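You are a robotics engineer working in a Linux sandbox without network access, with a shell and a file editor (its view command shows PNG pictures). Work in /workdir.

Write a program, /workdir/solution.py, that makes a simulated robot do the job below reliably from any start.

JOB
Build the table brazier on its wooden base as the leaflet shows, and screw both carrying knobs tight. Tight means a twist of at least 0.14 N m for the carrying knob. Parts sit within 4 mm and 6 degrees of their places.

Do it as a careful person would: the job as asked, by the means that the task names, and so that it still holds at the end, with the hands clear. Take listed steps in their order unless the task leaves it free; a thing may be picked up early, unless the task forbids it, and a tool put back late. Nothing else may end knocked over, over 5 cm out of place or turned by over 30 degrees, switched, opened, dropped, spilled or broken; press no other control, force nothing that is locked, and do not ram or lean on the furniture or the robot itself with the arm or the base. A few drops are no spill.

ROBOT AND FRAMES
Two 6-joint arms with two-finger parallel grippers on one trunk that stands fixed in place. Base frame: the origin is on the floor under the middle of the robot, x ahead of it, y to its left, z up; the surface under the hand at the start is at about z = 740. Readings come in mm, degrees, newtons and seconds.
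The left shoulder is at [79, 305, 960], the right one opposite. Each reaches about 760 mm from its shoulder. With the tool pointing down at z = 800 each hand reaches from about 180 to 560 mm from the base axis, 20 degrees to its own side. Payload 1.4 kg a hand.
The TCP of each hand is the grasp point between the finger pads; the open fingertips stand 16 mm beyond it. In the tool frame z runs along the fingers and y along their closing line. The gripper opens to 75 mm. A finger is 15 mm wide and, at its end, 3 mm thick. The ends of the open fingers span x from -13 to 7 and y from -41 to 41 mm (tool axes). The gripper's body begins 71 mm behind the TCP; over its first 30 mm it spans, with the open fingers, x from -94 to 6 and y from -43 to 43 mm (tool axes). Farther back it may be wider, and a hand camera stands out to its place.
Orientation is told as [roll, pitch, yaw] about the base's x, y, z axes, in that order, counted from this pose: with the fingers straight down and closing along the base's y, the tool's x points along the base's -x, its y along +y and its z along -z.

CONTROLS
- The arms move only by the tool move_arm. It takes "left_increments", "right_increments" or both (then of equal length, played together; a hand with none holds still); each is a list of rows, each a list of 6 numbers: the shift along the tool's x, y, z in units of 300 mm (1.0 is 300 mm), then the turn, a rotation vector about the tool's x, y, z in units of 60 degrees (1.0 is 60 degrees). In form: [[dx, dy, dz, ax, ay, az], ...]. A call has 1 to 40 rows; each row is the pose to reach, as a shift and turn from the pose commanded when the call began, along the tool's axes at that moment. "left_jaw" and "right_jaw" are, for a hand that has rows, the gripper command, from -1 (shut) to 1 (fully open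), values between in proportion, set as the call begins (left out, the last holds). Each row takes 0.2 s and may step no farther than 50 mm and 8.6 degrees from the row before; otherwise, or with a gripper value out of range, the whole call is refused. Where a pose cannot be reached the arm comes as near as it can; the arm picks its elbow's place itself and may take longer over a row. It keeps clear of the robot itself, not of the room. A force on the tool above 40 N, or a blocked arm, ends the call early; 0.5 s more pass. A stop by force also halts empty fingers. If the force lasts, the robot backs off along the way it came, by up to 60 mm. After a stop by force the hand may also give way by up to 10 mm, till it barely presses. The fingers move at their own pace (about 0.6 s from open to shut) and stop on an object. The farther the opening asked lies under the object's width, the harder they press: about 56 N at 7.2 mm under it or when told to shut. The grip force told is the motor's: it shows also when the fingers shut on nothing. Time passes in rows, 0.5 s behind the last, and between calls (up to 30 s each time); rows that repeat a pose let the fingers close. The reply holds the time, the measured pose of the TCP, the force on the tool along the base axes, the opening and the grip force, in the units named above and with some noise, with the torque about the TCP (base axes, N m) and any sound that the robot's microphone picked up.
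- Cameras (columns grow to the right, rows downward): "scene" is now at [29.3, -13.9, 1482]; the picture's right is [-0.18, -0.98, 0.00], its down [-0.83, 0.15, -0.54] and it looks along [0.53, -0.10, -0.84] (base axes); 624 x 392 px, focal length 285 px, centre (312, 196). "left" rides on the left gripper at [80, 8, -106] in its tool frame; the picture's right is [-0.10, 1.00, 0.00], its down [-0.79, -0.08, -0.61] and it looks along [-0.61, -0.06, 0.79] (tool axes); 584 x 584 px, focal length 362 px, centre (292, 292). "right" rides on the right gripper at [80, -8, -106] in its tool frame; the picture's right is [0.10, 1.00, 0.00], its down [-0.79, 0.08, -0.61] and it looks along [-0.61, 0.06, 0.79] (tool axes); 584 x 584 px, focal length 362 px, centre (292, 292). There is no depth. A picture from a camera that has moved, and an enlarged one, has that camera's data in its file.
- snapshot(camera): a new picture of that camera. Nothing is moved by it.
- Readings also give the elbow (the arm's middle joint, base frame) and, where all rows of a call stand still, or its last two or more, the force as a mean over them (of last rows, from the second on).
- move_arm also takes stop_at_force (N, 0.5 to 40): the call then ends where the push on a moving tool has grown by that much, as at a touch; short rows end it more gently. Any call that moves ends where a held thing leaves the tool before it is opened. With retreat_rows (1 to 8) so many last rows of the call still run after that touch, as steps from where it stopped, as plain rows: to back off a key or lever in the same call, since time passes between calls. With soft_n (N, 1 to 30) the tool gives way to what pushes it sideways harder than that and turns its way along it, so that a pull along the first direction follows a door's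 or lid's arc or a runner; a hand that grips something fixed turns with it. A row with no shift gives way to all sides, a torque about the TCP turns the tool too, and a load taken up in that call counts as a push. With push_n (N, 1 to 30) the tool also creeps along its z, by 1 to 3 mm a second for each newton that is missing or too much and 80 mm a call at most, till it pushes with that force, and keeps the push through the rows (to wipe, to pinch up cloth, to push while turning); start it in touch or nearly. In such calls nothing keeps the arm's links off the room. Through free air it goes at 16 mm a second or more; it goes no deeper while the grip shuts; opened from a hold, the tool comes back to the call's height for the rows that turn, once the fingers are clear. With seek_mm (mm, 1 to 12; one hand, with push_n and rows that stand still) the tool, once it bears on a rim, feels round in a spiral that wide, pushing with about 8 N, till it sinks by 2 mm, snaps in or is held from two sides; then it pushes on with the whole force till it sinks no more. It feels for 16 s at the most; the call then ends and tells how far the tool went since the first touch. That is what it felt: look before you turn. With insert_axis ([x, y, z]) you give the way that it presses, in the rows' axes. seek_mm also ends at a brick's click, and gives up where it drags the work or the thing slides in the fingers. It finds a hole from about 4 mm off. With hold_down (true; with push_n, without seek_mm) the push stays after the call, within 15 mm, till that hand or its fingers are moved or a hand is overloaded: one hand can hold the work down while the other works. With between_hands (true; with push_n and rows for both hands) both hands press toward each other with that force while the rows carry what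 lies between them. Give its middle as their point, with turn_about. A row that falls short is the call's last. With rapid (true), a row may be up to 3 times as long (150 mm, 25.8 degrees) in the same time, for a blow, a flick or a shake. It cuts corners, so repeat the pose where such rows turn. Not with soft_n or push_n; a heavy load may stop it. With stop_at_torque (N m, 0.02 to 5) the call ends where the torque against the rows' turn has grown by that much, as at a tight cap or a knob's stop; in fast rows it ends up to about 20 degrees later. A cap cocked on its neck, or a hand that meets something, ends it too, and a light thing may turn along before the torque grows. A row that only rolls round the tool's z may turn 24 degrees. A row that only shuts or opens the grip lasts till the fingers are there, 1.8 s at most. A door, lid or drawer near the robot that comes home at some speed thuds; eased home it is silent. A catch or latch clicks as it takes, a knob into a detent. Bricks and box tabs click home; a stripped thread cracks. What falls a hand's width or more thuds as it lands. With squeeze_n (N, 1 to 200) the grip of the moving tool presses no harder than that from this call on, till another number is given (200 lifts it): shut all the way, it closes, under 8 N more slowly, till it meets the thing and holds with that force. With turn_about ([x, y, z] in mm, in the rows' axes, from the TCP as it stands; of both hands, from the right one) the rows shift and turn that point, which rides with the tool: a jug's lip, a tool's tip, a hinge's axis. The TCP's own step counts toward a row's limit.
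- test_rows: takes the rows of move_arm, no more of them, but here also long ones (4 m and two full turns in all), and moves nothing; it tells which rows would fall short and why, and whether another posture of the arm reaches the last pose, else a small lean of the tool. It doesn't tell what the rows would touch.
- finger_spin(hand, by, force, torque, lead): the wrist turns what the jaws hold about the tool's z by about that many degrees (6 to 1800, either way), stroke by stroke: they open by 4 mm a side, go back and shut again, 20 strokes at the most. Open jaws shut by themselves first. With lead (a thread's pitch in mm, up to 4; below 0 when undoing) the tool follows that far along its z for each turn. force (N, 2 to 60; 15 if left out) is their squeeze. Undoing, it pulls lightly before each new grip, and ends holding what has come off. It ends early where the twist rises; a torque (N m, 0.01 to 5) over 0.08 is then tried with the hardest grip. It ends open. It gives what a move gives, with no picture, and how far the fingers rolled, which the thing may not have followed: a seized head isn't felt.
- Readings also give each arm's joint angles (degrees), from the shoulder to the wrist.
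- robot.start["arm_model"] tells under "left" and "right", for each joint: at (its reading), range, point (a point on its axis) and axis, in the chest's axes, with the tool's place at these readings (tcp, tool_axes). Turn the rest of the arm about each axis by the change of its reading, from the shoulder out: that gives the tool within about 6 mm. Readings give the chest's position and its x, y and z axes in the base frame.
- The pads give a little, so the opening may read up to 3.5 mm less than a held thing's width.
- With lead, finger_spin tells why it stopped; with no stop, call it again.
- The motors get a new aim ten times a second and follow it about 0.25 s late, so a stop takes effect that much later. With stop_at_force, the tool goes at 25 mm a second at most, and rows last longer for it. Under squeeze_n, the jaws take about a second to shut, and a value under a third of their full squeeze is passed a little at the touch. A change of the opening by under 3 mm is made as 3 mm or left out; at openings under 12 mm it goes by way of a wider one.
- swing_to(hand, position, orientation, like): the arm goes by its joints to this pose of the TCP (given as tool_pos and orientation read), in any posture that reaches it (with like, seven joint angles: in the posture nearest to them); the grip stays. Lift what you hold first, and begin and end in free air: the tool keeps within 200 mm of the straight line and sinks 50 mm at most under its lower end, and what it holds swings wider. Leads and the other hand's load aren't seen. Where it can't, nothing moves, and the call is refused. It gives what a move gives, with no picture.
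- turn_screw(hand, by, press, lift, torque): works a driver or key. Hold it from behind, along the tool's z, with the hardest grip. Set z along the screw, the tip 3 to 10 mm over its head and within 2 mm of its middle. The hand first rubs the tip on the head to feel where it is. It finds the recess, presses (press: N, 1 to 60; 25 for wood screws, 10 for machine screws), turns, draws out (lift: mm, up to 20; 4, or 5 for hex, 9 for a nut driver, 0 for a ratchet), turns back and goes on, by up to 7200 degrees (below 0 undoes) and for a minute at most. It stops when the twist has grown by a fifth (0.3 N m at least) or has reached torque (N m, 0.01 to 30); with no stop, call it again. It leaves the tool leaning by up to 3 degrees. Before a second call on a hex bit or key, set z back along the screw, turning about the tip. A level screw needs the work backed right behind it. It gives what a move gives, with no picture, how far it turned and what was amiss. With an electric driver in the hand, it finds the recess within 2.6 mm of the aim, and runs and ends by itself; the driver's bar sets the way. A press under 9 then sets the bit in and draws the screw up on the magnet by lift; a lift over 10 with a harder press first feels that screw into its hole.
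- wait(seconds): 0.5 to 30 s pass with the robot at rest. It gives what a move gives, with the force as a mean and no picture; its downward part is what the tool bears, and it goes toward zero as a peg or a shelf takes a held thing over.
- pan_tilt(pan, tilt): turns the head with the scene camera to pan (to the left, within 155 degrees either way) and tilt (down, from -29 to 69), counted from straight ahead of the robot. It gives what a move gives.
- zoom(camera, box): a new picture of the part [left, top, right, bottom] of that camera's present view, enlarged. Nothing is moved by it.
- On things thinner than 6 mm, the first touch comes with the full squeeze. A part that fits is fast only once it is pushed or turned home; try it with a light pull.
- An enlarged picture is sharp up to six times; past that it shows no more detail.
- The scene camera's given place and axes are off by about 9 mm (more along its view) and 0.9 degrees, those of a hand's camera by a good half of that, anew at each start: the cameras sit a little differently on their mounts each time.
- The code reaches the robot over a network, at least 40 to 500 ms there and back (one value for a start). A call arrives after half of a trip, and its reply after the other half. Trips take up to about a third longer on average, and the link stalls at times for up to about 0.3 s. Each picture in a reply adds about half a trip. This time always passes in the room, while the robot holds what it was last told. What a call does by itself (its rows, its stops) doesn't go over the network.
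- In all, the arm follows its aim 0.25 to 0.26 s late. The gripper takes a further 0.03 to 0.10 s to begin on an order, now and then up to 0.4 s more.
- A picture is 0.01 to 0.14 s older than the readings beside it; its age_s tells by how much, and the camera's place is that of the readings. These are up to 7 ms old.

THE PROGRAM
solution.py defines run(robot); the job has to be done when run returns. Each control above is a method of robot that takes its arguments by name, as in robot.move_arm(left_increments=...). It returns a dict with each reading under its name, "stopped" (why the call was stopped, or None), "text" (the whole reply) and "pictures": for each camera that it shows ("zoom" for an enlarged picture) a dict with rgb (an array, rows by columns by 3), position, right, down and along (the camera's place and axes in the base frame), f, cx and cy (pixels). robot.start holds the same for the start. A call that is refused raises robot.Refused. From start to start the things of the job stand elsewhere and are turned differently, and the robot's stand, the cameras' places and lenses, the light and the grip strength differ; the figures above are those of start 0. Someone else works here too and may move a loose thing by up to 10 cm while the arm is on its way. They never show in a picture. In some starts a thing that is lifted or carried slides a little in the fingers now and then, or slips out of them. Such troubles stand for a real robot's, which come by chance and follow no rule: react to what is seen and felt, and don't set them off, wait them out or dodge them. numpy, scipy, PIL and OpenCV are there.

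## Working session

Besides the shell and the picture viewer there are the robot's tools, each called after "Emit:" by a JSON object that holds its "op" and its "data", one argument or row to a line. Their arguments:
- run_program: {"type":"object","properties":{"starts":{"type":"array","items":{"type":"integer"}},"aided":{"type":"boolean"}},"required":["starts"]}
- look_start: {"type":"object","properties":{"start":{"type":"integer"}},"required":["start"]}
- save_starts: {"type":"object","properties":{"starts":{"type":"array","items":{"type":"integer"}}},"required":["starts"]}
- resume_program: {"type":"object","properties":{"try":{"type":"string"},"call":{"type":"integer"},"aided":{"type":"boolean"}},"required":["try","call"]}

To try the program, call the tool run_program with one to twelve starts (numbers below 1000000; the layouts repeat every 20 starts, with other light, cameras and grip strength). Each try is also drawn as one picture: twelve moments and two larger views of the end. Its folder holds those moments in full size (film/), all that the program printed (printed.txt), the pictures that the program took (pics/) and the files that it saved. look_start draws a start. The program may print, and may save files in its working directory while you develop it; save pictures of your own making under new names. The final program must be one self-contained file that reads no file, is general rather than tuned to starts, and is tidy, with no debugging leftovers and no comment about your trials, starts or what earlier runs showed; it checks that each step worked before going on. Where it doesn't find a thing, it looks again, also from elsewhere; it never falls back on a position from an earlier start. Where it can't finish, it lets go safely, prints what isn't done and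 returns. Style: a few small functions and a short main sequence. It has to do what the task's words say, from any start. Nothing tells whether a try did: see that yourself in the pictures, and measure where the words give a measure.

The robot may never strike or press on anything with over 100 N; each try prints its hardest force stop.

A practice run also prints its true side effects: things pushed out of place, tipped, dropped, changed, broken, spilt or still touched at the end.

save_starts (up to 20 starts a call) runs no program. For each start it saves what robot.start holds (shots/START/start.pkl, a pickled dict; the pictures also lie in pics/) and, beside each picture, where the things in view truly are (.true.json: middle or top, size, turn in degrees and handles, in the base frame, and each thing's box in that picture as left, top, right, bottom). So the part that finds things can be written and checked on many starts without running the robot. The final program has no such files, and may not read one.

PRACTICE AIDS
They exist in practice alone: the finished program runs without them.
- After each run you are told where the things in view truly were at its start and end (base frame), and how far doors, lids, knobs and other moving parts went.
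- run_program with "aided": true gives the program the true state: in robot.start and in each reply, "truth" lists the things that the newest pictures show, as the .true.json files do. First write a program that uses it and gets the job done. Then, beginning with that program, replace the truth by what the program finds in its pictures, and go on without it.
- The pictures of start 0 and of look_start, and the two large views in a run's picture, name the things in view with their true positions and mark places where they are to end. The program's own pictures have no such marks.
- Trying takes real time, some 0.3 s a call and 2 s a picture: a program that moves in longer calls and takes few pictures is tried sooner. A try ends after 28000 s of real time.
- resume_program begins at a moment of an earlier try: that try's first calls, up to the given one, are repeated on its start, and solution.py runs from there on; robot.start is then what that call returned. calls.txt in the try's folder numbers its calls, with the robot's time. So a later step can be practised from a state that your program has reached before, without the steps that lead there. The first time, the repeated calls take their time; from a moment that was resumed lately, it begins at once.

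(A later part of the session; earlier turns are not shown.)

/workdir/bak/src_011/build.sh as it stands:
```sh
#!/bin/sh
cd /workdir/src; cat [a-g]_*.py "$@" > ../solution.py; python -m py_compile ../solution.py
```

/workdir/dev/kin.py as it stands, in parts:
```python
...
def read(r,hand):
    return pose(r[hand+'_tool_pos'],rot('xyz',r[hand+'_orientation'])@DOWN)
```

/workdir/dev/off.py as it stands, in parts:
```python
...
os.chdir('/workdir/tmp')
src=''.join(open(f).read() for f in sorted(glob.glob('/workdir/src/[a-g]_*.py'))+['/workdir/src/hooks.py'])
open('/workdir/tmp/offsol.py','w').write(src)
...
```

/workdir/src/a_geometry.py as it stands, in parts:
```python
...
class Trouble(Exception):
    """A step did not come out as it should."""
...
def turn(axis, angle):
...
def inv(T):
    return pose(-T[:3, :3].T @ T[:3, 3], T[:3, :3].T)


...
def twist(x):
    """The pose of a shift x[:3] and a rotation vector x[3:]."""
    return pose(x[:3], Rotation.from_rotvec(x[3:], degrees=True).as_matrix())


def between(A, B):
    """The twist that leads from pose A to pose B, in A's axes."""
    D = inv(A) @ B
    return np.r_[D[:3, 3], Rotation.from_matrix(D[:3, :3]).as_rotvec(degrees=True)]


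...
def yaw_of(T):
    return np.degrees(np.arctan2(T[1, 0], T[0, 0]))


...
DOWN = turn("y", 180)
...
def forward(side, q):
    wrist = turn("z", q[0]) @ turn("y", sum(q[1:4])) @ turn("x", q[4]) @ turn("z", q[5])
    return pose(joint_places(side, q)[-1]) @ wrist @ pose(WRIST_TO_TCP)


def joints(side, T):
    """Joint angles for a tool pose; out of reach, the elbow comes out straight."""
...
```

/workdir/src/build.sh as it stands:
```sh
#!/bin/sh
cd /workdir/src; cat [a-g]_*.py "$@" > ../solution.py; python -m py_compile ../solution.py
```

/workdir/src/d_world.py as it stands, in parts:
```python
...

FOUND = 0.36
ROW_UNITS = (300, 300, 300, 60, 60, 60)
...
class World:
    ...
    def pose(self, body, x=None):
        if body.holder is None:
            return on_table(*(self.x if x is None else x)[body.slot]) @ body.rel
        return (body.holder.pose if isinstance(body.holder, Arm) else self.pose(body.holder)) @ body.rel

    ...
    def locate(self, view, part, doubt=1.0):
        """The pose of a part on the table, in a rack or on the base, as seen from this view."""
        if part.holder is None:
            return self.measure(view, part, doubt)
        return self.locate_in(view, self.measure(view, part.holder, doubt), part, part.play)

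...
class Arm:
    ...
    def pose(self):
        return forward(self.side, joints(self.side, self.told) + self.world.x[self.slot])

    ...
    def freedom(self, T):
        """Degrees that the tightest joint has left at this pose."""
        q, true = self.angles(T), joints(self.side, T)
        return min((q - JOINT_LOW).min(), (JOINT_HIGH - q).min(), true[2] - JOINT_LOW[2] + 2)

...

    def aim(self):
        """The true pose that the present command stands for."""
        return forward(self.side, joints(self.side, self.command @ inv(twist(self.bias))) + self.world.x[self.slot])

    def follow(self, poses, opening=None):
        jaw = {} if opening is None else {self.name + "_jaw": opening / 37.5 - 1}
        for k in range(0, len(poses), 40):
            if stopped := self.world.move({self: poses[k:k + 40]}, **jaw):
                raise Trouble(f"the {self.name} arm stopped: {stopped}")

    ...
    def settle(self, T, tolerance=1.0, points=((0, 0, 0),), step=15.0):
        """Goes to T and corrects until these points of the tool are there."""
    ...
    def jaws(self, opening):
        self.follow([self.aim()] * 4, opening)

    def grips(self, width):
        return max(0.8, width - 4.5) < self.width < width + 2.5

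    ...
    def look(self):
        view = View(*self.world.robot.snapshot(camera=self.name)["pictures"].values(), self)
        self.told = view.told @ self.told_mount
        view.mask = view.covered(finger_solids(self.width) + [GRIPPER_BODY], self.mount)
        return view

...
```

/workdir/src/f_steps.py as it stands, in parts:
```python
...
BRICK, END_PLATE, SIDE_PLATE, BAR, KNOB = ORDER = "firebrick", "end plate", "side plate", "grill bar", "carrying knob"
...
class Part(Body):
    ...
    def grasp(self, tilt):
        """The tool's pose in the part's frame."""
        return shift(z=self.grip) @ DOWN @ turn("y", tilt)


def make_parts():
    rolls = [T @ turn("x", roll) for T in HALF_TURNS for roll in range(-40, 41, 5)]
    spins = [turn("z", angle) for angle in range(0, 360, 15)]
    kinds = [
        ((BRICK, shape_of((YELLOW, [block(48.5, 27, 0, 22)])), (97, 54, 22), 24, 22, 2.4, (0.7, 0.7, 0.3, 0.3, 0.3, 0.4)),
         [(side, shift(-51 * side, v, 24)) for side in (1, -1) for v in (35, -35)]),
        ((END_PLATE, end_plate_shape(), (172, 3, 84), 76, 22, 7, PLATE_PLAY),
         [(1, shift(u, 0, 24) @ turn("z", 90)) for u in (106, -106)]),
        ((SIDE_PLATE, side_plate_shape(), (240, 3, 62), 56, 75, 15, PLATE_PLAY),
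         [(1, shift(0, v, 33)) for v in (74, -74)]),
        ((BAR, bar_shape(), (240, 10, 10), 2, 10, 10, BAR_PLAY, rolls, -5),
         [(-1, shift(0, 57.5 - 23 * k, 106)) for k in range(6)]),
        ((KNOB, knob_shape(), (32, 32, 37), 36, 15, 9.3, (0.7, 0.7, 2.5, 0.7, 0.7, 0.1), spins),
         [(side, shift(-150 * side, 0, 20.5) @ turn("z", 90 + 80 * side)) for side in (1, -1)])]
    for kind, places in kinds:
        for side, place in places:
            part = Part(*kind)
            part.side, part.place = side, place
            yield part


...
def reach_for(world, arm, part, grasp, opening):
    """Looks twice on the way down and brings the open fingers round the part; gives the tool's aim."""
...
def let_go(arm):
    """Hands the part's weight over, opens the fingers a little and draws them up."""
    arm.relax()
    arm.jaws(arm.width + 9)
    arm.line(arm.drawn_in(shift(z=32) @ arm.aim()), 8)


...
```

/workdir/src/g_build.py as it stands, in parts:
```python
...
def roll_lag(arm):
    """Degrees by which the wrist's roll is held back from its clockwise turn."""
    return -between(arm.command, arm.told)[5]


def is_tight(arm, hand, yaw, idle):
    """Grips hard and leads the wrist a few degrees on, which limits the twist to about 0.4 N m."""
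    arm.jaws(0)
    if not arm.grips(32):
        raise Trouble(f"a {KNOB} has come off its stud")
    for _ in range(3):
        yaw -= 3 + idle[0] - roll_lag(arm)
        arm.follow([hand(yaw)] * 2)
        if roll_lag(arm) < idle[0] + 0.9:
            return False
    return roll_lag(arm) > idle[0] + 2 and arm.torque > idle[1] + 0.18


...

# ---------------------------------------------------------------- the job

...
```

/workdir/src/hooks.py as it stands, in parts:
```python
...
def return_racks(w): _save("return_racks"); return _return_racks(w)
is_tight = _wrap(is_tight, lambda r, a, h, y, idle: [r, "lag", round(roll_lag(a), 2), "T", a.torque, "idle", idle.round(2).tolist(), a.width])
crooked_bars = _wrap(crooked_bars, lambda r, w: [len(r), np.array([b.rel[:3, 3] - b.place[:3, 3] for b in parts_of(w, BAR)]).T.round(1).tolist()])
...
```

```bash
cd /workdir; head -40 tmp/top.log; cut -c1-175 runs/018_start33/log.txt | grep -v "settle" | head -190
```

```text
07:33:42
%Cpu(s):  0.0 us,  2.4 sy,  0.0 ni, 97.6 id,  0.0 wa,  0.0 hi,  0.0 si,  0.0 st 
    1 root      10 -10   65340  13180   9996 S   0.0   0.3   0:40.04 process_a+
    2 root      20   0       0      0      0 S   0.0   0.0   0:00.00 kthreadd
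    3 root      20   0       0      0      0 S   0.0   0.0   0:00.00 pool_work+
07:34:02
%Cpu(s):  0.0 us,  0.0 sy,  0.0 ni,100.0 id,  0.0 wa,  0.0 hi,  0.0 si,  0.0 st 
    1 root      10 -10   65340  13180   9996 S   0.0   0.3   0:40.07 process_a+
    2 root      20   0       0      0      0 S   0.0   0.0   0:00.00 kthreadd
    3 root      20   0       0      0      0 S   0.0   0.0   0:00.00 pool_work+
07:34:22
%Cpu(s): 26.2 us,  7.1 sy,  0.0 ni, 54.8 id,  9.5 wa,  0.0 hi,  0.0 si,  2.4 st 
 4204 agent     20   0  205468  41216  17852 R  54.6   1.0   0:00.11 python3.13
    1 root      10 -10   66548  14308   9996 S   5.0   0.4   0:40.12 process_a+
 4198 agent     20   0   18280  14384   8668 S   5.0   0.4   0:00.02 python3.13
07:34:43
%Cpu(s):  0.0 us,  2.4 sy,  0.0 ni, 97.6 id,  0.0 wa,  0.0 hi,  0.0 si,  0.0 st 
    1 root      10 -10   65372  13208   9996 S   0.0   0.3   0:40.16 process_a+
    2 root      20   0       0      0      0 S   0.0   0.0   0:00.00 kthreadd
    3 root      20   0       0      0      0 S   0.0   0.0   0:00.00 pool_work+
07:35:03
%Cpu(s):  0.0 us,  0.0 sy,  0.0 ni,100.0 id,  0.0 wa,  0.0 hi,  0.0 si,  0.0 st 
    1 root      10 -10   65372  13208   9996 S   0.0   0.3   0:40.19 process_a+
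    2 root      20   0       0      0      0 S   0.0   0.0   0:00.00 kthreadd
    3 root      20   0       0      0      0 S   0.0   0.0   0:00.00 pool_work+
07:35:23
%Cpu(s):  0.0 us,  0.0 sy,  0.0 ni,100.0 id,  0.0 wa,  0.0 hi,  0.0 si,  0.0 st 
    1 root      10 -10   65372  13208   9996 S   0.0   0.3   0:40.22 process_a+
    2 root      20   0       0      0      0 S   0.0   0.0   0:00.00 kthreadd
    3 root      20   0       0      0      0 S   0.0   0.0   0:00.00 pool_work+
07:35:43
%Cpu(s):  0.0 us,  2.4 sy,  0.0 ni, 97.6 id,  0.0 wa,  0.0 hi,  0.0 si,  0.0 st 
    1 root      10 -10   65372  13208   9996 S   0.0   0.3   0:40.27 process_a+
    2 root      20   0       0      0      0 S   0.0   0.0   0:00.00 kthreadd
    3 root      20   0       0      0      0 S   0.0   0.0   0:00.00 pool_work+
07:36:03
%Cpu(s):  0.0 us,  0.0 sy,  0.0 ni, 97.6 id,  0.0 wa,  0.0 hi,  0.0 si,  2.4 st 
    1 root      10 -10   65372  13208   9996 S   0.0   0.3   0:40.31 process_a+
    2 root      20   0       0      0      0 S   0.0   0.0   0:00.00 kthreadd
    3 root      20   0       0      0      0 S   0.0   0.0   0:00.00 pool_work+
[502 0] CHECKPOINT side plate 502
[502 0] mount  side plate
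[502 0] pick  left side plate 8 [ 0.  0.  0. -0.]
[505 962]    fit 1 n=28 share 0.63 w 1121 d [-2.8  1.6  0.4  0.1  0.5  0.2] sd [0.1 0.1 0.2 0.1 0.2 0. ] 0.7s
[505 962]    fit 2 n=11 share 0.57 w 427 d [ 0.   0.1  0.   0.1  0.  -0. ] sd [0.6 0.1 0.3 0.2 0.2 0.1] 0.2s
[507 965]    fit 3 n=28 share 0.58 w 1046 d [-1.4  0.3  0.1  0.1  0.5  0. ] sd [0.1 0.1 0.2 0.1 0.2 0. ] 0.6s
[507 965]    fit 4 n=11 share 0.45 w 442 d [-0.  -0.2 -0.  -0.2  0.  -0. ] sd [0.7 0.1 0.3 0.1 0.2 0.1] 0.2s
[520 981]   -> pick 2.7 [  7.1   0.  -54.    0.   -8.    0. ]
[520 981] insert  left [  0. -74.  33.   0.]
[522 988]    fit 5 n=11 share 0.71 w 80 d [-0.  -0.1 -0.  -0.1 -0.  -0.1] sd [0.2 0.2 0.2 0.2 0.1 0.2] 0.3s
[522 988]    fit 6 n=55 share 0.49 w 1924 d [-1.5  0.2  4.2  0.2  0.   0.1] sd [0.1 0.1 0.2 0.1 0.1 0.1] 0.9s
[526 993]    fit 7 n=11 share 0.70 w 79 d [-0. -0. -0. -0. -0. -0.] sd [0.2 0.2 0.2 0.2 0.1 0.2] 0.3s
[526 993]    fit 8 n=55 share 0.47 w 1883 d [-0.1 -0.3  3.4  0.2 -0.   0.1] sd [0.1 0.1 0.2 0.1 0.1 0.1] 0.9s
[529 997] lower left [382.  29. 743. -90.] [  0. -74.  33.   0.] 79
[538 1013]   -> lower 1.2 [-1.1 -0.7  1.2  0.4 -0.1 -0.2] aim [  0. -74.]
[543 1019]    fit 9 n=66 share 0.46 w 1805 d [ 0.1 -0.8  2.2 -0.  -0.7 -0.1] sd [0.2 0.1 0.2 0.1 0.1 0. ] 0.9s
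[543 1019]    fit 10 n=11 share 0.53 w 370 d [-0.  -1.4  0.  -1.2  0.  -0.1] sd [0.7 0.1 0.3 0.1 0.2 0.1] 0.2s
[543 1019]   -> mount [-0.  -1.4  0.  -1.2  0.  -0.1]
[543 1019] CHECKPOINT grill bar 543
[543 1019] mount  grill bar
[543 1019] pick  right grill bar -16 [0. 0. 0. 0.]
[547 1036]    fit 11 n=9 share 0.53 w 693 d [-0.7 -3.1  0.2 -0.2 -0.1 -0.2] sd [0.3 0.1 0.2 0.1 0.2 0.1] 0.5s
[547 1036]    fit 12 n=1 share 0.63 w 121 d [-0.   0.2 -0.1 -0.   0.  -0.2] sd [0.7 0.1 0.4 0.1 0.2 0.1] 0.0s
[549 1039]    fit 13 n=9 share 0.58 w 595 d [ 1.8 -0.9 -0.3 -0.2  0.3  0.1] sd [0.2 0.1 0.2 0.1 0.1 0.1] 0.4s
[549 1039]    fit 14 n=1 share 0.69 w 118 d [-0.   0.  -0.1 -0.   0.  -0.1] sd [0.7 0.1 0.4 0.1 0.2 0.1] 0.2s
[556 1050]   -> pick 9.1 [-0.7  0.  -1.3  0.  16.1  0. ]
[556 1050] insert  right [  0.  58. 106. 180.]
[559 1062]    fit 15 n=1 share 0.71 w 53 d [ 0.   0.1  0.   0.  -0.   0. ] sd [0.2 0.1 0.2 0.3 0.1 0.1] 0.3s
[559 1062]    fit 16 n=66 share 0.45 w 1831 d [-0.7  1.5  0.6 -0.1  0.6  0.3] sd [0.2 0.1 0.1 0.1 0.1 0. ] 0.8s
[564 1067]    fit 17 n=1 share 0.69 w 53 d [ 0. -0.  0.  0. -0.  0.] sd [0.2 0.1 0.2 0.3 0.1 0.2] 0.2s
[564 1067]    fit 18 n=66 share 0.43 w 1807 d [-0.3  1.7  0.6  0.   0.6 -0.1] sd [0.2 0.1 0.1 0.1 0.1 0.1] 0.9s
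[568 1073] lower right [383.  30. 741. -90.] [  0.  58. 106. 180.] 14
[570 1076]   -> lower 1.2 [0.2 0.9 1.2 0.  0.1 0. ] aim [ 0.  57.5]
[575 1082]    fit 19 n=67 share 0.42 w 2150 d [-0.8  0.5  0.1  0.1  0.5  0.2] sd [0.2 0.1 0.1 0.1 0.1 0. ] 1.0s
[575 1082]    fit 20 n=1 share 0.65 w 118 d [ 0.1  0.   0.1  0.  -0.  -0.1] sd [0.7 0.1 0.4 0.1 0.2 0.1] 0.2s
[575 1082]   -> mount [ 0.1  0.   0.1  0.  -0.  -0.1]
[575 1082] CHECKPOINT grill bar 575
[575 1082] mount  grill bar
[575 1082] pick  right grill bar -8 [ 0.  0.  0. -0.]
[579 1097]    fit 21 n=8 share 0.53 w 744 d [ 2.   0.8 -0.1  0.1  0.4 -0.1] sd [0.1 0.1 0.2 0.1 0.1 0.1] 0.4s
[579 1097]    fit 22 n=1 share 0.54 w 132 d [-0.   0.2 -0.1 -0.   0.   0. ] sd [0.7 0.1 0.4 0.1 0.2 0.1] 0.0s
[581 1099]    fit 23 n=8 share 0.53 w 644 d [ 0.1  0.4 -0.1  0.   0.3 -0. ] sd [0.1 0.1 0.1 0.1 0.1 0.1] 0.4s
[581 1099]    fit 24 n=1 share 0.52 w 127 d [ 0.   0.1 -0.1 -0.   0.  -0.1] sd [0.7 0.1 0.4 0.1 0.2 0.1] 0.2s
[588 1110]   -> pick 9.1 [-0.4  0.  -1.7  0.   7.9  0. ]
[588 1110] insert  right [  0.  34. 106. 180.]
[591 1121]    fit 25 n=1 share 0.64 w 51 d [ 0.   0.   0.   0.  -0.   0.1] sd [0.2 0.2 0.2 0.3 0.1 0.2] 0.2s
[591 1121]    fit 26 n=67 share 0.44 w 1568 d [-1.3 -0.7  0.4 -0.6  0.1  0.2] sd [0.2 0.1 0.2 0.1 0.1 0. ] 0.7s
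[597 1127]    fit 27 n=1 share 0.63 w 51 d [ 0. -0.  0.  0. -0.  0.] sd [0.2 0.2 0.2 0.3 0.1 0.2] 0.2s
[597 1127]    fit 28 n=67 share 0.49 w 1642 d [-1.   0.1  2.1  0.3  0.7  0.1] sd [0.2 0.1 0.1 0.1 0.1 0. ] 0.7s
[599 1131] lower right [383.  30. 742. -90.] [  0.  34. 106. 180.] 14
[601 1134]   -> lower 1.0 [-0.5  0.6  1.  -0.3 -0.2  0. ] aim [ 0.  34.5]
[606 1141]    fit 29 n=68 share 0.49 w 1940 d [ 0.1  0.9  1.2  0.5  0.2 -0.1] sd [0.1 0.1 0.1 0.1 0.1 0. ] 0.9s
[606 1141]    fit 30 n=1 share 0.68 w 127 d [-0.1  0.3 -0.2 -0.   0.  -0. ] sd [0.7 0.1 0.4 0.1 0.2 0.1] 0.2s
[606 1141]   -> mount [-0.1  0.3 -0.2 -0.   0.  -0. ]
[606 1141] CHECKPOINT grill bar 606
[606 1141] mount  grill bar
[606 1141] pick  right grill bar -8 [ 0.  0.  0. -0.]
[610 1154]    fit 31 n=7 share 0.51 w 671 d [-0.7  0.3 -0.2 -0.   0.3 -0.2] sd [0.1 0.1 0.2 0.1 0.1 0.1] 0.4s
[610 1154]    fit 32 n=1 share 0.51 w 130 d [ 0.   0.1 -0.1 -0.   0.  -0. ] sd [0.7 0.1 0.4 0.1 0.2 0.1] 0.0s
[612 1156]    fit 33 n=7 share 0.52 w 621 d [-0.9 -0.1 -0.2  0.   0.2  0.1] sd [0.1 0.1 0.1 0.1 0.1 0.1] 0.4s
[612 1156]    fit 34 n=1 share 0.47 w 127 d [ 0.   0.1 -0.1 -0.   0.  -0. ] sd [0.7 0.1 0.4 0.1 0.2 0.1] 0.2s
[619 1168]   -> pick 9.1 [ 0.2  0.  -2.2  0.   8.   0. ]
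[619 1168] insert  right [  0.  12. 106. 180.]
[622 1178]    fit 35 n=1 share 0.66 w 51 d [ 0.   0.2  0.   0.  -0.   0.1] sd [0.2 0.2 0.2 0.3 0.1 0.2] 0.3s
[622 1178]    fit 36 n=68 share 0.43 w 1234 d [-0.4  0.1  0.5  0.   0.1  0.2] sd [0.2 0.1 0.1 0.1 0.1 0. ] 0.7s
[630 1186]    fit 37 n=1 share 0.71 w 51 d [-0.   0.1 -0.   0.   0.   0.1] sd [0.2 0.2 0.2 0.3 0.1 0.2] 0.2s
[630 1186]    fit 38 n=68 share 0.43 w 1196 d [-0.3  0.6  1.1  0.2  0.5  0.1] sd [0.2 0.1 0.1 0.1 0.1 0. ] 0.6s
[631 1188] lower right [383.  29. 741. -90.] [  0.  12. 106. 180.] 14
[633 1191]   -> lower 2.3 [-0.1  1.5  2.3 -0.3 -0.1 -0.1] aim [ 0.  11.5]
[638 1198]    fit 39 n=69 share 0.45 w 1512 d [ 0.2  1.3  0.5  0.5  0.4 -0. ] sd [0.1 0.1 0.1 0.1 0.1 0. ] 0.7s
[638 1198]    fit 40 n=1 share 0.65 w 127 d [-0.2  0.7 -0.1 -0.   0.1 -0.3] sd [0.7 0.1 0.4 0.1 0.2 0.1] 0.2s
[638 1198]   -> mount [-0.2  0.7 -0.1 -0.   0.1 -0.3]
[638 1198] CHECKPOINT grill bar 638
[638 1198] mount  grill bar
[638 1198] pick  right grill bar 0 [ 0.  0.  0. -0.]
[641 1209]    fit 41 n=6 share 0.54 w 703 d [-1.1  0.4 -0.1 -0.   0.7 -0.1] sd [0.1 0.1 0.2 0.1 0.1 0.1] 0.4s
[641 1209]    fit 42 n=1 share 0.48 w 140 d [ 0.  -0.1 -0.  -0.   0.   0.1] sd [0.6 0.1 0.4 0.1 0.2 0.1] 0.0s
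[643 1212]    fit 43 n=6 share 0.52 w 613 d [-1.2 -0.1  0.1 -0.2  0.9 -0.1] sd [0.1 0.1 0.2 0.1 0.1 0. ] 0.4s
[643 1212]    fit 44 n=1 share 0.51 w 130 d [ 0.   0.1 -0.1 -0.   0.  -0. ] sd [0.7 0.1 0.4 0.1 0.2 0.1] 0.2s
[650 1222]   -> pick 9.1 [ 0.7  0.  -2.3  0.   0.1  0. ]
[650 1222] insert  right [  0. -12. 106. 180.]
[652 1231]    fit 45 n=1 share 0.60 w 46 d [ 0.  0.  0.  0. -0.  0.] sd [0.2 0.2 0.2 0.3 0.1 0.2] 0.2s
[652 1231]    fit 46 n=69 share 0.45 w 1822 d [-0.1 -0.   3.   0.4 -0.   0.1] sd [0.2 0.1 0.1 0.1 0.1 0. ] 0.7s
[656 1235]    fit 47 n=1 share 0.72 w 46 d [-0.  -0.2  0.   0.  -0.  -0.1] sd [0.2 0.2 0.2 0.3 0.1 0.2] 0.2s
[656 1235]    fit 48 n=69 share 0.48 w 1632 d [ 1.9  0.9  3.2  0.7 -0.4 -0.2] sd [0.2 0.1 0.1 0.1 0.1 0. ] 0.7s
[657 1238] lower right [383.  26. 743. -90.] [  0. -12. 106. 180.] 14
[659 1241]   -> lower 3.3 [ 1.4 -0.3  3.3 -0.4 -0.5  0.1] aim [  0.  -11.5]
[664 1248]    fit 49 n=70 share 0.41 w 2123 d [-0.3  0.4  3.1  0.4 -0.2 -0. ] sd [0.2 0.1 0.1 0.1 0.1 0. ] 0.8s
[664 1248]    fit 50 n=1 share 0.66 w 129 d [-0.   0.  -0.1 -0.  -0.   0.2] sd [0.7 0.1 0.4 0.1 0.2 0.1] 0.2s
[664 1248]   -> mount [-0.   0.  -0.1 -0.  -0.   0.2]
[664 1248] CHECKPOINT grill bar 664
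[664 1248] mount  grill bar
[664 1248] pick  right grill bar 0 [0. 0. 0. 0.]
[667 1258]    fit 51 n=5 share 0.50 w 585 d [-1.2  1.6  0.5  0.4  0.9  0.1] sd [0.1 0.1 0.3 0.2 0.2 0.1] 0.4s
[667 1258]    fit 52 n=1 share 0.46 w 139 d [ 0.  -0.6 -0.1 -0.  -0.   0. ] sd [0.6 0.1 0.4 0.1 0.2 0.1] 0.0s
[669 1260]    fit 53 n=5 share 0.53 w 424 d [-1.3  0.   0.4  0.   0.7  0. ] sd [0.1 0.1 0.3 0.2 0.2 0.1] 0.4s
[669 1260]    fit 54 n=1 share 0.51 w 128 d [-0.   0.  -0.1 -0.   0.  -0. ] sd [0.7 0.1 0.4 0.1 0.2 0.1] 0.2s
[677 1272]   -> pick 9.1 [-0.5  0.  -2.   0.   0.1  0. ]
[677 1272] insert  right [  0. -34. 106. 180.]
[679 1280]    fit 55 n=1 share 0.73 w 46 d [-0.   0.1  0.   0.  -0.   0. ] sd [0.2 0.2 0.2 0.3 0.1 0.2] 0.2s
[679 1280]    fit 56 n=70 share 0.46 w 1412 d [ 0.9 -1.7  3.6 -0.7  0.   0.1] sd [0.2 0.1 0.1 0.1 0.1 0.1] 0.7s
[685 1286]    fit 57 n=1 share 0.71 w 46 d [ 0.  0.  0.  0. -0.  0.] sd [0.2 0.2 0.2 0.3 0.1 0.2] 0.2s
[685 1286]    fit 58 n=70 share 0.44 w 1428 d [ 1.1 -0.6  3.4 -0.7  0.1 -0.3] sd [0.2 0.1 0.1 0.1 0.1 0.1] 0.7s
[688 1291] lower right [381.  27. 743. -90.] [  0. -34. 106. 180.] 14
[690 1294]   -> lower 0.2 [-0.4 -0.3  0.2 -0.3 -0.2 -0.1] aim [  0.  -34.5]
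[695 1301]    fit 59 n=71 share 0.42 w 1793 d [ 1.8 -0.7  2.9 -0.6 -0.2 -0.1] sd [0.2 0.1 0.1 0.1 0.1 0. ] 0.8s
[695 1301]    fit 60 n=1 share 0.62 w 126 d [ 0.   0.1 -0.1 -0.  -0.  -0.2] sd [0.7 0.1 0.4 0.1 0.2 0.1] 0.2s
[695 1301]   -> mount [ 0.   0.1 -0.1 -0.  -0.  -0.2]
[695 1301] CHECKPOINT grill bar 695
[695 1301] mount  grill bar
[695 1301] pick  right grill bar 0 [0. 0. 0. 0.]
[698 1312]    fit 61 n=4 share 0.47 w 335 d [-1.5  1.7 -1.   0.1  0.2 -0.4] sd [0.2 0.2 0.6 0.3 0.3 0.1] 0.4s
[698 1312]    fit 62 n=1 share 0.52 w 138 d [-0.  -0.3 -0.1 -0.   0.  -0.3] sd [0.6 0.1 0.4 0.1 0.2 0.1] 0.0s
[700 1314]    fit 63 n=4 share 0.54 w 309 d [-0.4 -0.4 -1.4  0.7  0.5  0.5] sd [0.2 0.1 0.5 0.3 0.2 0.1] 0.3s
[700 1314]    fit 64 n=1 share 0.60 w 128 d [ 0.  -0.3 -0.2  0.   0.  -0. ] sd [0.7 0.1 0.4 0.1 0.2 0.1] 0.2s
[707 1325]   -> pick 9.1 [-0.3  0.  -1.   0.   0.2  0. ]
[707 1325] insert  right [  0. -58. 106. 180.]
[709 1334]    fit 65 n=1 share 0.71 w 44 d [ 0.   0.1 -0.  -0.   0.  -0. ] sd [0.2 0.2 0.2 0.3 0.1 0.2] 0.2s
[709 1334]    fit 66 n=71 share 0.50 w 1235 d [-0.1 -1.   2.2 -0.1 -0.   0.3] sd [0.2 0.1 0.1 0.1 0.1 0.1] 0.8s
[714 1339]    fit 67 n=1 share 0.73 w 44 d [ 0.   0.1  0.   0.  -0.  -0.1] sd [0.2 0.2 0.2 0.3 0.1 0.2] 0.2s
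[714 1339]    fit 68 n=71 share 0.48 w 1291 d [ 0.2 -0.3  3.   0.2 -0.  -0.1] sd [0.2 0.1 0.1 0.1 0.1 0.1] 0.8s
[717 1343] lower right [382.  27. 743. -90.] [  0. -58. 106. 180.] 14
[719 1347]   -> lower 1.2 [ 1.8 -0.6  1.2 -0.6 -0.5 -0.2] aim [  0.  -57.5]
[724 1353]    fit 69 n=72 share 0.42 w 1843 d [ 0.7  0.1  2.4  0.3 -0.2 -0. ] sd [0.2 0.1 0.1 0.1 0.1 0. ] 0.9s
[724 1353]    fit 70 n=1 share 0.63 w 128 d [ 0.   0.6  0.   0.   0.  -0.1] sd [0.7 0.1 0.4 0.1 0.2 0.1] 0.2s
[724 1353]   -> mount [ 0.   0.6  0.   0.   0.  -0.1]
[724 1353] crooked_bars 
[728 1362]    fit 71 n=72 share 0.59 w 3575 d [-2.3  1.6  1.7  0.1 -0.1  0.4] sd [0.1 0.1 0.2 0.  0.1 0. ] 1.1s
[728 1362]    fit 72 n=1 share 0.71 w 167 d [ 0.6  0.1 -0.  -0.   0.   0.1] sd [0.6 0.3 0.4 0.1 0.2 0.2] 0.1s
[728 1362]    fit 73 n=1 share 0.70 w 166 d [-1.4  0.2 -0.1 -0.   0.   0. ] sd [0.6 0.3 0.4 0.1 0.2 0.2] 0.1s
[728 1362]    fit 74 n=1 share 0.42 w 166 d [-1.7 -0.1 -0.   0.  -0.  -0. ] sd [0.6 0.3 0.4 0.1 0.2 0.2] 0.1s
[728 1362]    fit 75 n=1 share 0.51 w 167 d [-0.9  0.2 -0.1  0.   0.   0.2] sd [0.6 0.2 0.4 0.1 0.2 0.1] 0.1s
[728 1362]    fit 76 n=1 share 0.61 w 167 d [-1.3 -0.  -0.  -0.   0.   0. ] sd [0.6 0.2 0.4 0.1 0.2 0.1] 0.1s
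[728 1362]    fit 77 n=1 share 0.58 w 167 d [-1.1  0.4 -0.1  0.   0.   0. ] sd [0.6 0.2 0.4 0.1 0.2 0.1] 0.1s
[728 1362]   -> crooked_bars 0 [[-0.7, 1.6, 1.9, 0.9, 1.3, 1.1], [-0.1, -0.5, -0.6, -0.2, -0.1, -0.9], [0.1, -0.3, -0.1, -0.2, -0.1, -0.1]]
[728 1362] CHECKPOINT carrying knob 728
[728 1362] mount  carrying knob
[728 1362] pick  left carrying knob 0 [0. 0. 0. 0.]
[731 1371]    fit 78 n=2 share 0.68 w 217 d [-1.7 -0.1  0.3  0.   0.1  0.1] sd [0.4 0.2 0.8 0.4 0.4 2.8] 0.3s
[733 1373]    fit 79 n=2 share 0.66 w 227 d [-0.3  0.4  0.4  0.1  0.1  0. ] sd [0.3 0.2 0.6 0.4 0.3 2.4] 0.3s
[740 1384]   -> pick 30.4 [ -0.1   0.  -36.2   0.   -0.1   0. ]
[740 1384] insert  left [-150.    0.   20.  170.]
[742 1390]    fit 80 n=2 share 0.52 w 93 d [-0.4 -0.  -0.3 -0.   0.6  0. ] sd [0.5 0.2 0.7 0.3 0.7 0.3] 0.2s
[742 1390]    fit 81 n=72 share 0.44 w 694 d [ 1.9 -2.7  0.5 -0.6 -0.4 -0.5] sd [0.1 0.2 0.2 0.1 0.1 0.1] 0.6s
[746 1394]    fit 82 n=2 share 0.41 w 93 d [-0.2 -0.2  0.2  0.  -0.2  0. ] sd [0.6 0.2 0.8 0.3 0.8 0.3] 0.2s
[746 1394]    fit 83 n=72 share 0.41 w 615 d [ 0.8 -3.2  0.  -1.1 -0.3 -0.3] sd [0.1 0.1 0.2 0.1 0.1 0.1] 0.6s
[752 1401] lower left [379.  28. 740. -90.] [-150.    0.   20.  170.] 19
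[754 1404]   -> lower 13.2 [-0.  -1.9 13.2 -0.5  0.1  0.2] aim [-150.    0.]
[756 1406]    fit 84 n=2 share 0.34 w 94 d [-0.  -0.1  0.1  0.  -0.1 -0. ] sd [0.7 0.2 0.9 0.3 1.  0.3] 0.3s
[756 1406]    fit 85 n=72 share 0.38 w 575 d [-0.5 -2.1  0.4 -1.  -0.3 -0.1] sd [0.1 0.2 0.2 0.1 0.1 0.1] 0.6s
[763 1414] lower left [380.  29. 740. -90.] [-148.   -0.   20.  170.] 20.2
[766 1418]   -> lower 6.9 [ 0.5 -0.7  6.9 -0.5 -0.3  0. ] aim [-148.4   -0.3]
[771 1424]    fit 86 n=74 share 0.44 w 866 d [ 1.3 -2.2  0.4 -0.6 -0.3 -0.4] sd [0.1 0.1 0.2 0.1 0.1 0.1] 0.9s
[771 1424]    fit 87 n=2 share 0.62 w 164 d [ 0.   0.2  1.7  0.  -0.1  0. ] sd [0.5 0.3 0.7 0.6 0.6 0.1] 0.2s
[771 1424]   -> mount [ 0.   0.2  7.7  0.  -0.1  0. ]
[771 1424] CHECKPOINT tighten 771
[771 1424] tighten  carrying knob
[774 1429]    fit 88 n=74 share 0.51 w 981 d [ 0.7 -1.   0.8 -0.6 -0.4 -0.1] sd [0.1 0.2 0.2 0.1 0.1 0.1] 0.9s
[774 1429]    fit 89 n=2 share 0.62 w 177 d [ 0.1  0.   0.   0.1 -0.2  0. ] sd [0.5 0.3 0.9 0.6 0.6 0.1] 0.2s
[781 1440]   TROUBLE in tighten the left arm stopped: row 3 steps farther than a row can; nothing moved
[781 1440] PRINT Setback: the left arm stopped: row 3 steps farther than a row can; nothing moved
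[781 1440] CHECKPOINT recover 781
[781 1440] recover 
[788 1456] survey 
[790 1457] find  base 
[791 1457]    fit 90 n=74 share 0.59 w 3787 d [-0.5  0.7  1.5  0.  -0.1  0.3] sd [0.1 0.1 0.2 0.1 0.1 0. ] 1.2s
[791 1457]   -> find True [382.  28. 740. -90.]
[791 1457] find  plate rack 
[792 1457]    fit 91 n=17 share 0.68 w 867 d [ 1.2 -4.6 -1.8 -0.  -0.1  0. ] sd [0.2 0.3 0.4 0.1 0.1 0.1] 0.4s
[792 1457]   -> find True [495. 377. 740. -91.]
[792 1457] find  bar rack 
[793 1457]    fit 92 n=3 share 0.65 w 675 d [-1.2 -1.9 -0.5  0.3  0.1  0.3] sd [0.1 0.3 0.4 0.1 0.1 0.1] 0.3s
[793 1457]   -> find True [ 507. -323.  740. -103.]
[793 1457] find  carrying knob 
[794 1457]    fit 93 n=2 share 0.66 w 254 d [1.4 1.1 0.3 0.  0.  0.3] sd [0.3 0.4 0.6 0.1 0.1 2.8] 0.3s
[794 1457]   -> find True [ 317. -455.  740.    1.]
[794 1457] crooked_bars 
[797 1463]    fit 94 n=74 share 0.61 w 3788 d [ 0.  -0.   1.5  0.  -0.   0. ] sd [0.1 0.1 0.2 0.  0.1 0. ] 1.3s
[797 1463]    fit 95 n=1 share 0.70 w 166 d [-0.1  0.1 -0.  -0.   0.  -0. ] sd [0.6 0.3 0.4 0.1 0.2 0.2] 0.1s
[797 1463]    fit 96 n=1 share 0.64 w 165 d [ 0.   0.1 -0.1  0.  -0.  -0. ] sd [0.7 0.3 0.4 0.1 0.2 0.2] 0.1s
[797 1463]    fit 97 n=1 share 0.55 w 167 d [-0.3 -0.1 -0.   0.   0.1  0.2] sd [0.6 0.3 0.4 0.1 0.2 0.2] 0.1s
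[797 1463]    fit 98 n=1 share 0.57 w 167 d [-0.3  0.1 -0.1  0.   0.   0. ] sd [0.6 0.2 0.4 0.1 0.2 0.1] 0.1s
[797 1463]    fit 99 n=1 share 0.70 w 167 d [-0.2  0.1 -0.1  0.  -0.  -0.1] sd [0.6 0.2 0.4 0.1 0.2 0.1] 0.1s
[797 1463]    fit 100 n=1 share 0.63 w 166 d [-0.2 -0.  -0.   0.   0.  -0. ] sd [0.6 0.2 0.4 0.1 0.2 0.1] 0.1s
[797 1463]   -> crooked_bars 0 [[-0.6, 1.5, 2.2, 1.2, 1.5, 1.3], [-0.1, -0.6, -0.5, -0.3, -0.2, -0.9], [0.1, -0.3, -0.1, -0.3, -0.2, -0.1]]
[797 1463] CHECKPOINT tighten 797
[797 1463] tighten  carrying knob
[800 1474]    fit 101 n=74 share 0.52 w 982 d [ 1.4 -2.4  0.6 -0.7 -0.3 -0.4] sd [0.1 0.2 0.2 0.1 0.1 0.1] 0.9s
[800 1474]    fit 102 n=2 share 0.61 w 177 d [-0.   0.   0.1  0.  -0.2  0. ] sd [0.5 0.3 0.9 0.6 0.6 0.1] 0.2s
[804 1481]   TROUBLE in tighten the left arm stopped: row 2 steps farther than a row can; nothing moved
```

```bash
cd /workdir; python - <<'E'
def sub(f, a, b):
    s=open(f).read(); assert a in s, (f,a); open(f,'w').write(s.replace(a,b,1))
sub('src/d_world.py','''    def aim(self):
        """The true pose that the present command stands for."""
        return forward(self.side, joints(self.side, self.command @ inv(twist(self.bias))) + self.world.x[self.slot])
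''','''    def aim(self, roll=0.0):
        """The true pose that the present command stands for, or the command rolled by some degrees."""
        told = self.command @ turn("z", roll) @ inv(twist(self.bias))
        return forward(self.side, joints(self.side, told) + self.world.x[self.slot])
''')
sub('src/d_world.py','''    def grips(self, width):''','''    def roll(self, angles, opening=None):
        self.follow([self.aim(angle) for angle in angles], opening)

    def grips(self, width):''')
sub('src/d_world.py','FOUND = 0.36','FOUND = 0.33')
sub('src/f_steps.py','36, 15, 9.3,','36, 15, 10,')
f='src/g_build.py'
s=open(f).read()
a=s.index('def is_tight'); b=s.index('# ---------------------------------------------------------------- the job')
s=s[:a]+'''def is_tight(arm, idle):
    """Grips hard and leads the wrist a few degrees on, which limits the twist to about 0.4 N m.
    idle: the lag and the torque that a freely running knob gives."""
    arm.jaws(0)
    if not arm.grips(32):
        raise Trouble(f"a {KNOB} has come off its stud")
    for _ in range(3):
        arm.roll([3 + idle[0] - roll_lag(arm)] * 2)
        if roll_lag(arm) < idle[0] + 0.9:
            return False
    return roll_lag(arm) > idle[0] + 2 and arm.torque > idle[1] + 0.18


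def begin_stroke(world, arm, knob):
    """Sets the open fingers round the knob; gives how far they can roll from there past the bars' ends."""
    axis = reach_for(world, arm, knob, knob.grasp(0), 44)[:3, 3] - (0, 0, knob.rel[2, 3] - knob.place[2, 3] - 3)
    square = yaw_of(world.pose(world.base)) + 90 + 90 * knob.side
    tools = [T for yaw in range(25, -26, -1) if arm.freedom(T := pose(axis) @ turn("z", square + yaw) @ DOWN) > 1][:46]
    if len(tools) < 12:
        raise Trouble(f"there is no room to turn a {KNOB}")
    arm.settle(tools[len(tools) // 2], 1)
    arm.roll([-(len(tools) // 2)])
    return len(tools) - 1


def tighten(world, knob):
    """Turns the knob in short strokes, with a grip so light that it slips at the stop, then makes it fast."""
    arm = world.arms[knob.side]
    stroke, felt = begin_stroke(world, arm, knob), []
    start = arm.command
    for k in range(int(4000 / stroke)):
        arm.roll([0, 0, stroke / 2, stroke], 29.7)
        felt.append((roll_lag(arm), arm.torque))
        arm.roll(np.linspace(0, between(arm.command, start)[5], 3), 38)
        idle = np.median(felt, 0)
        if k % 16 == 15 or k > 3 and felt[-1][0] > idle[0] + 0.5:
            if is_tight(arm, idle):
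                let_go(arm)
                knob.rel = knob.place
                world.locate(arm.look(), knob)
                return knob.rel[2, 3] < knob.place[2, 3] + 3.5
            arm.roll([0, 0, between(arm.command, start)[5]], 38)
    raise Trouble(f"a {KNOB} does not come tight")


'''+s[b:]
open(f,'w').write(s)
sub('src/hooks.py','lambda r, a, h, y, idle:','lambda r, a, idle:')
E
src/build.sh hooks.py; (for i in $(seq 1 60); do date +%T; free -m | sed -n 2p; pgrep -c python3; top -bn1 | sed -n '3p'; sleep 60; done > tmp/top.log 2>&1 &)
```

```text
(no output)
```

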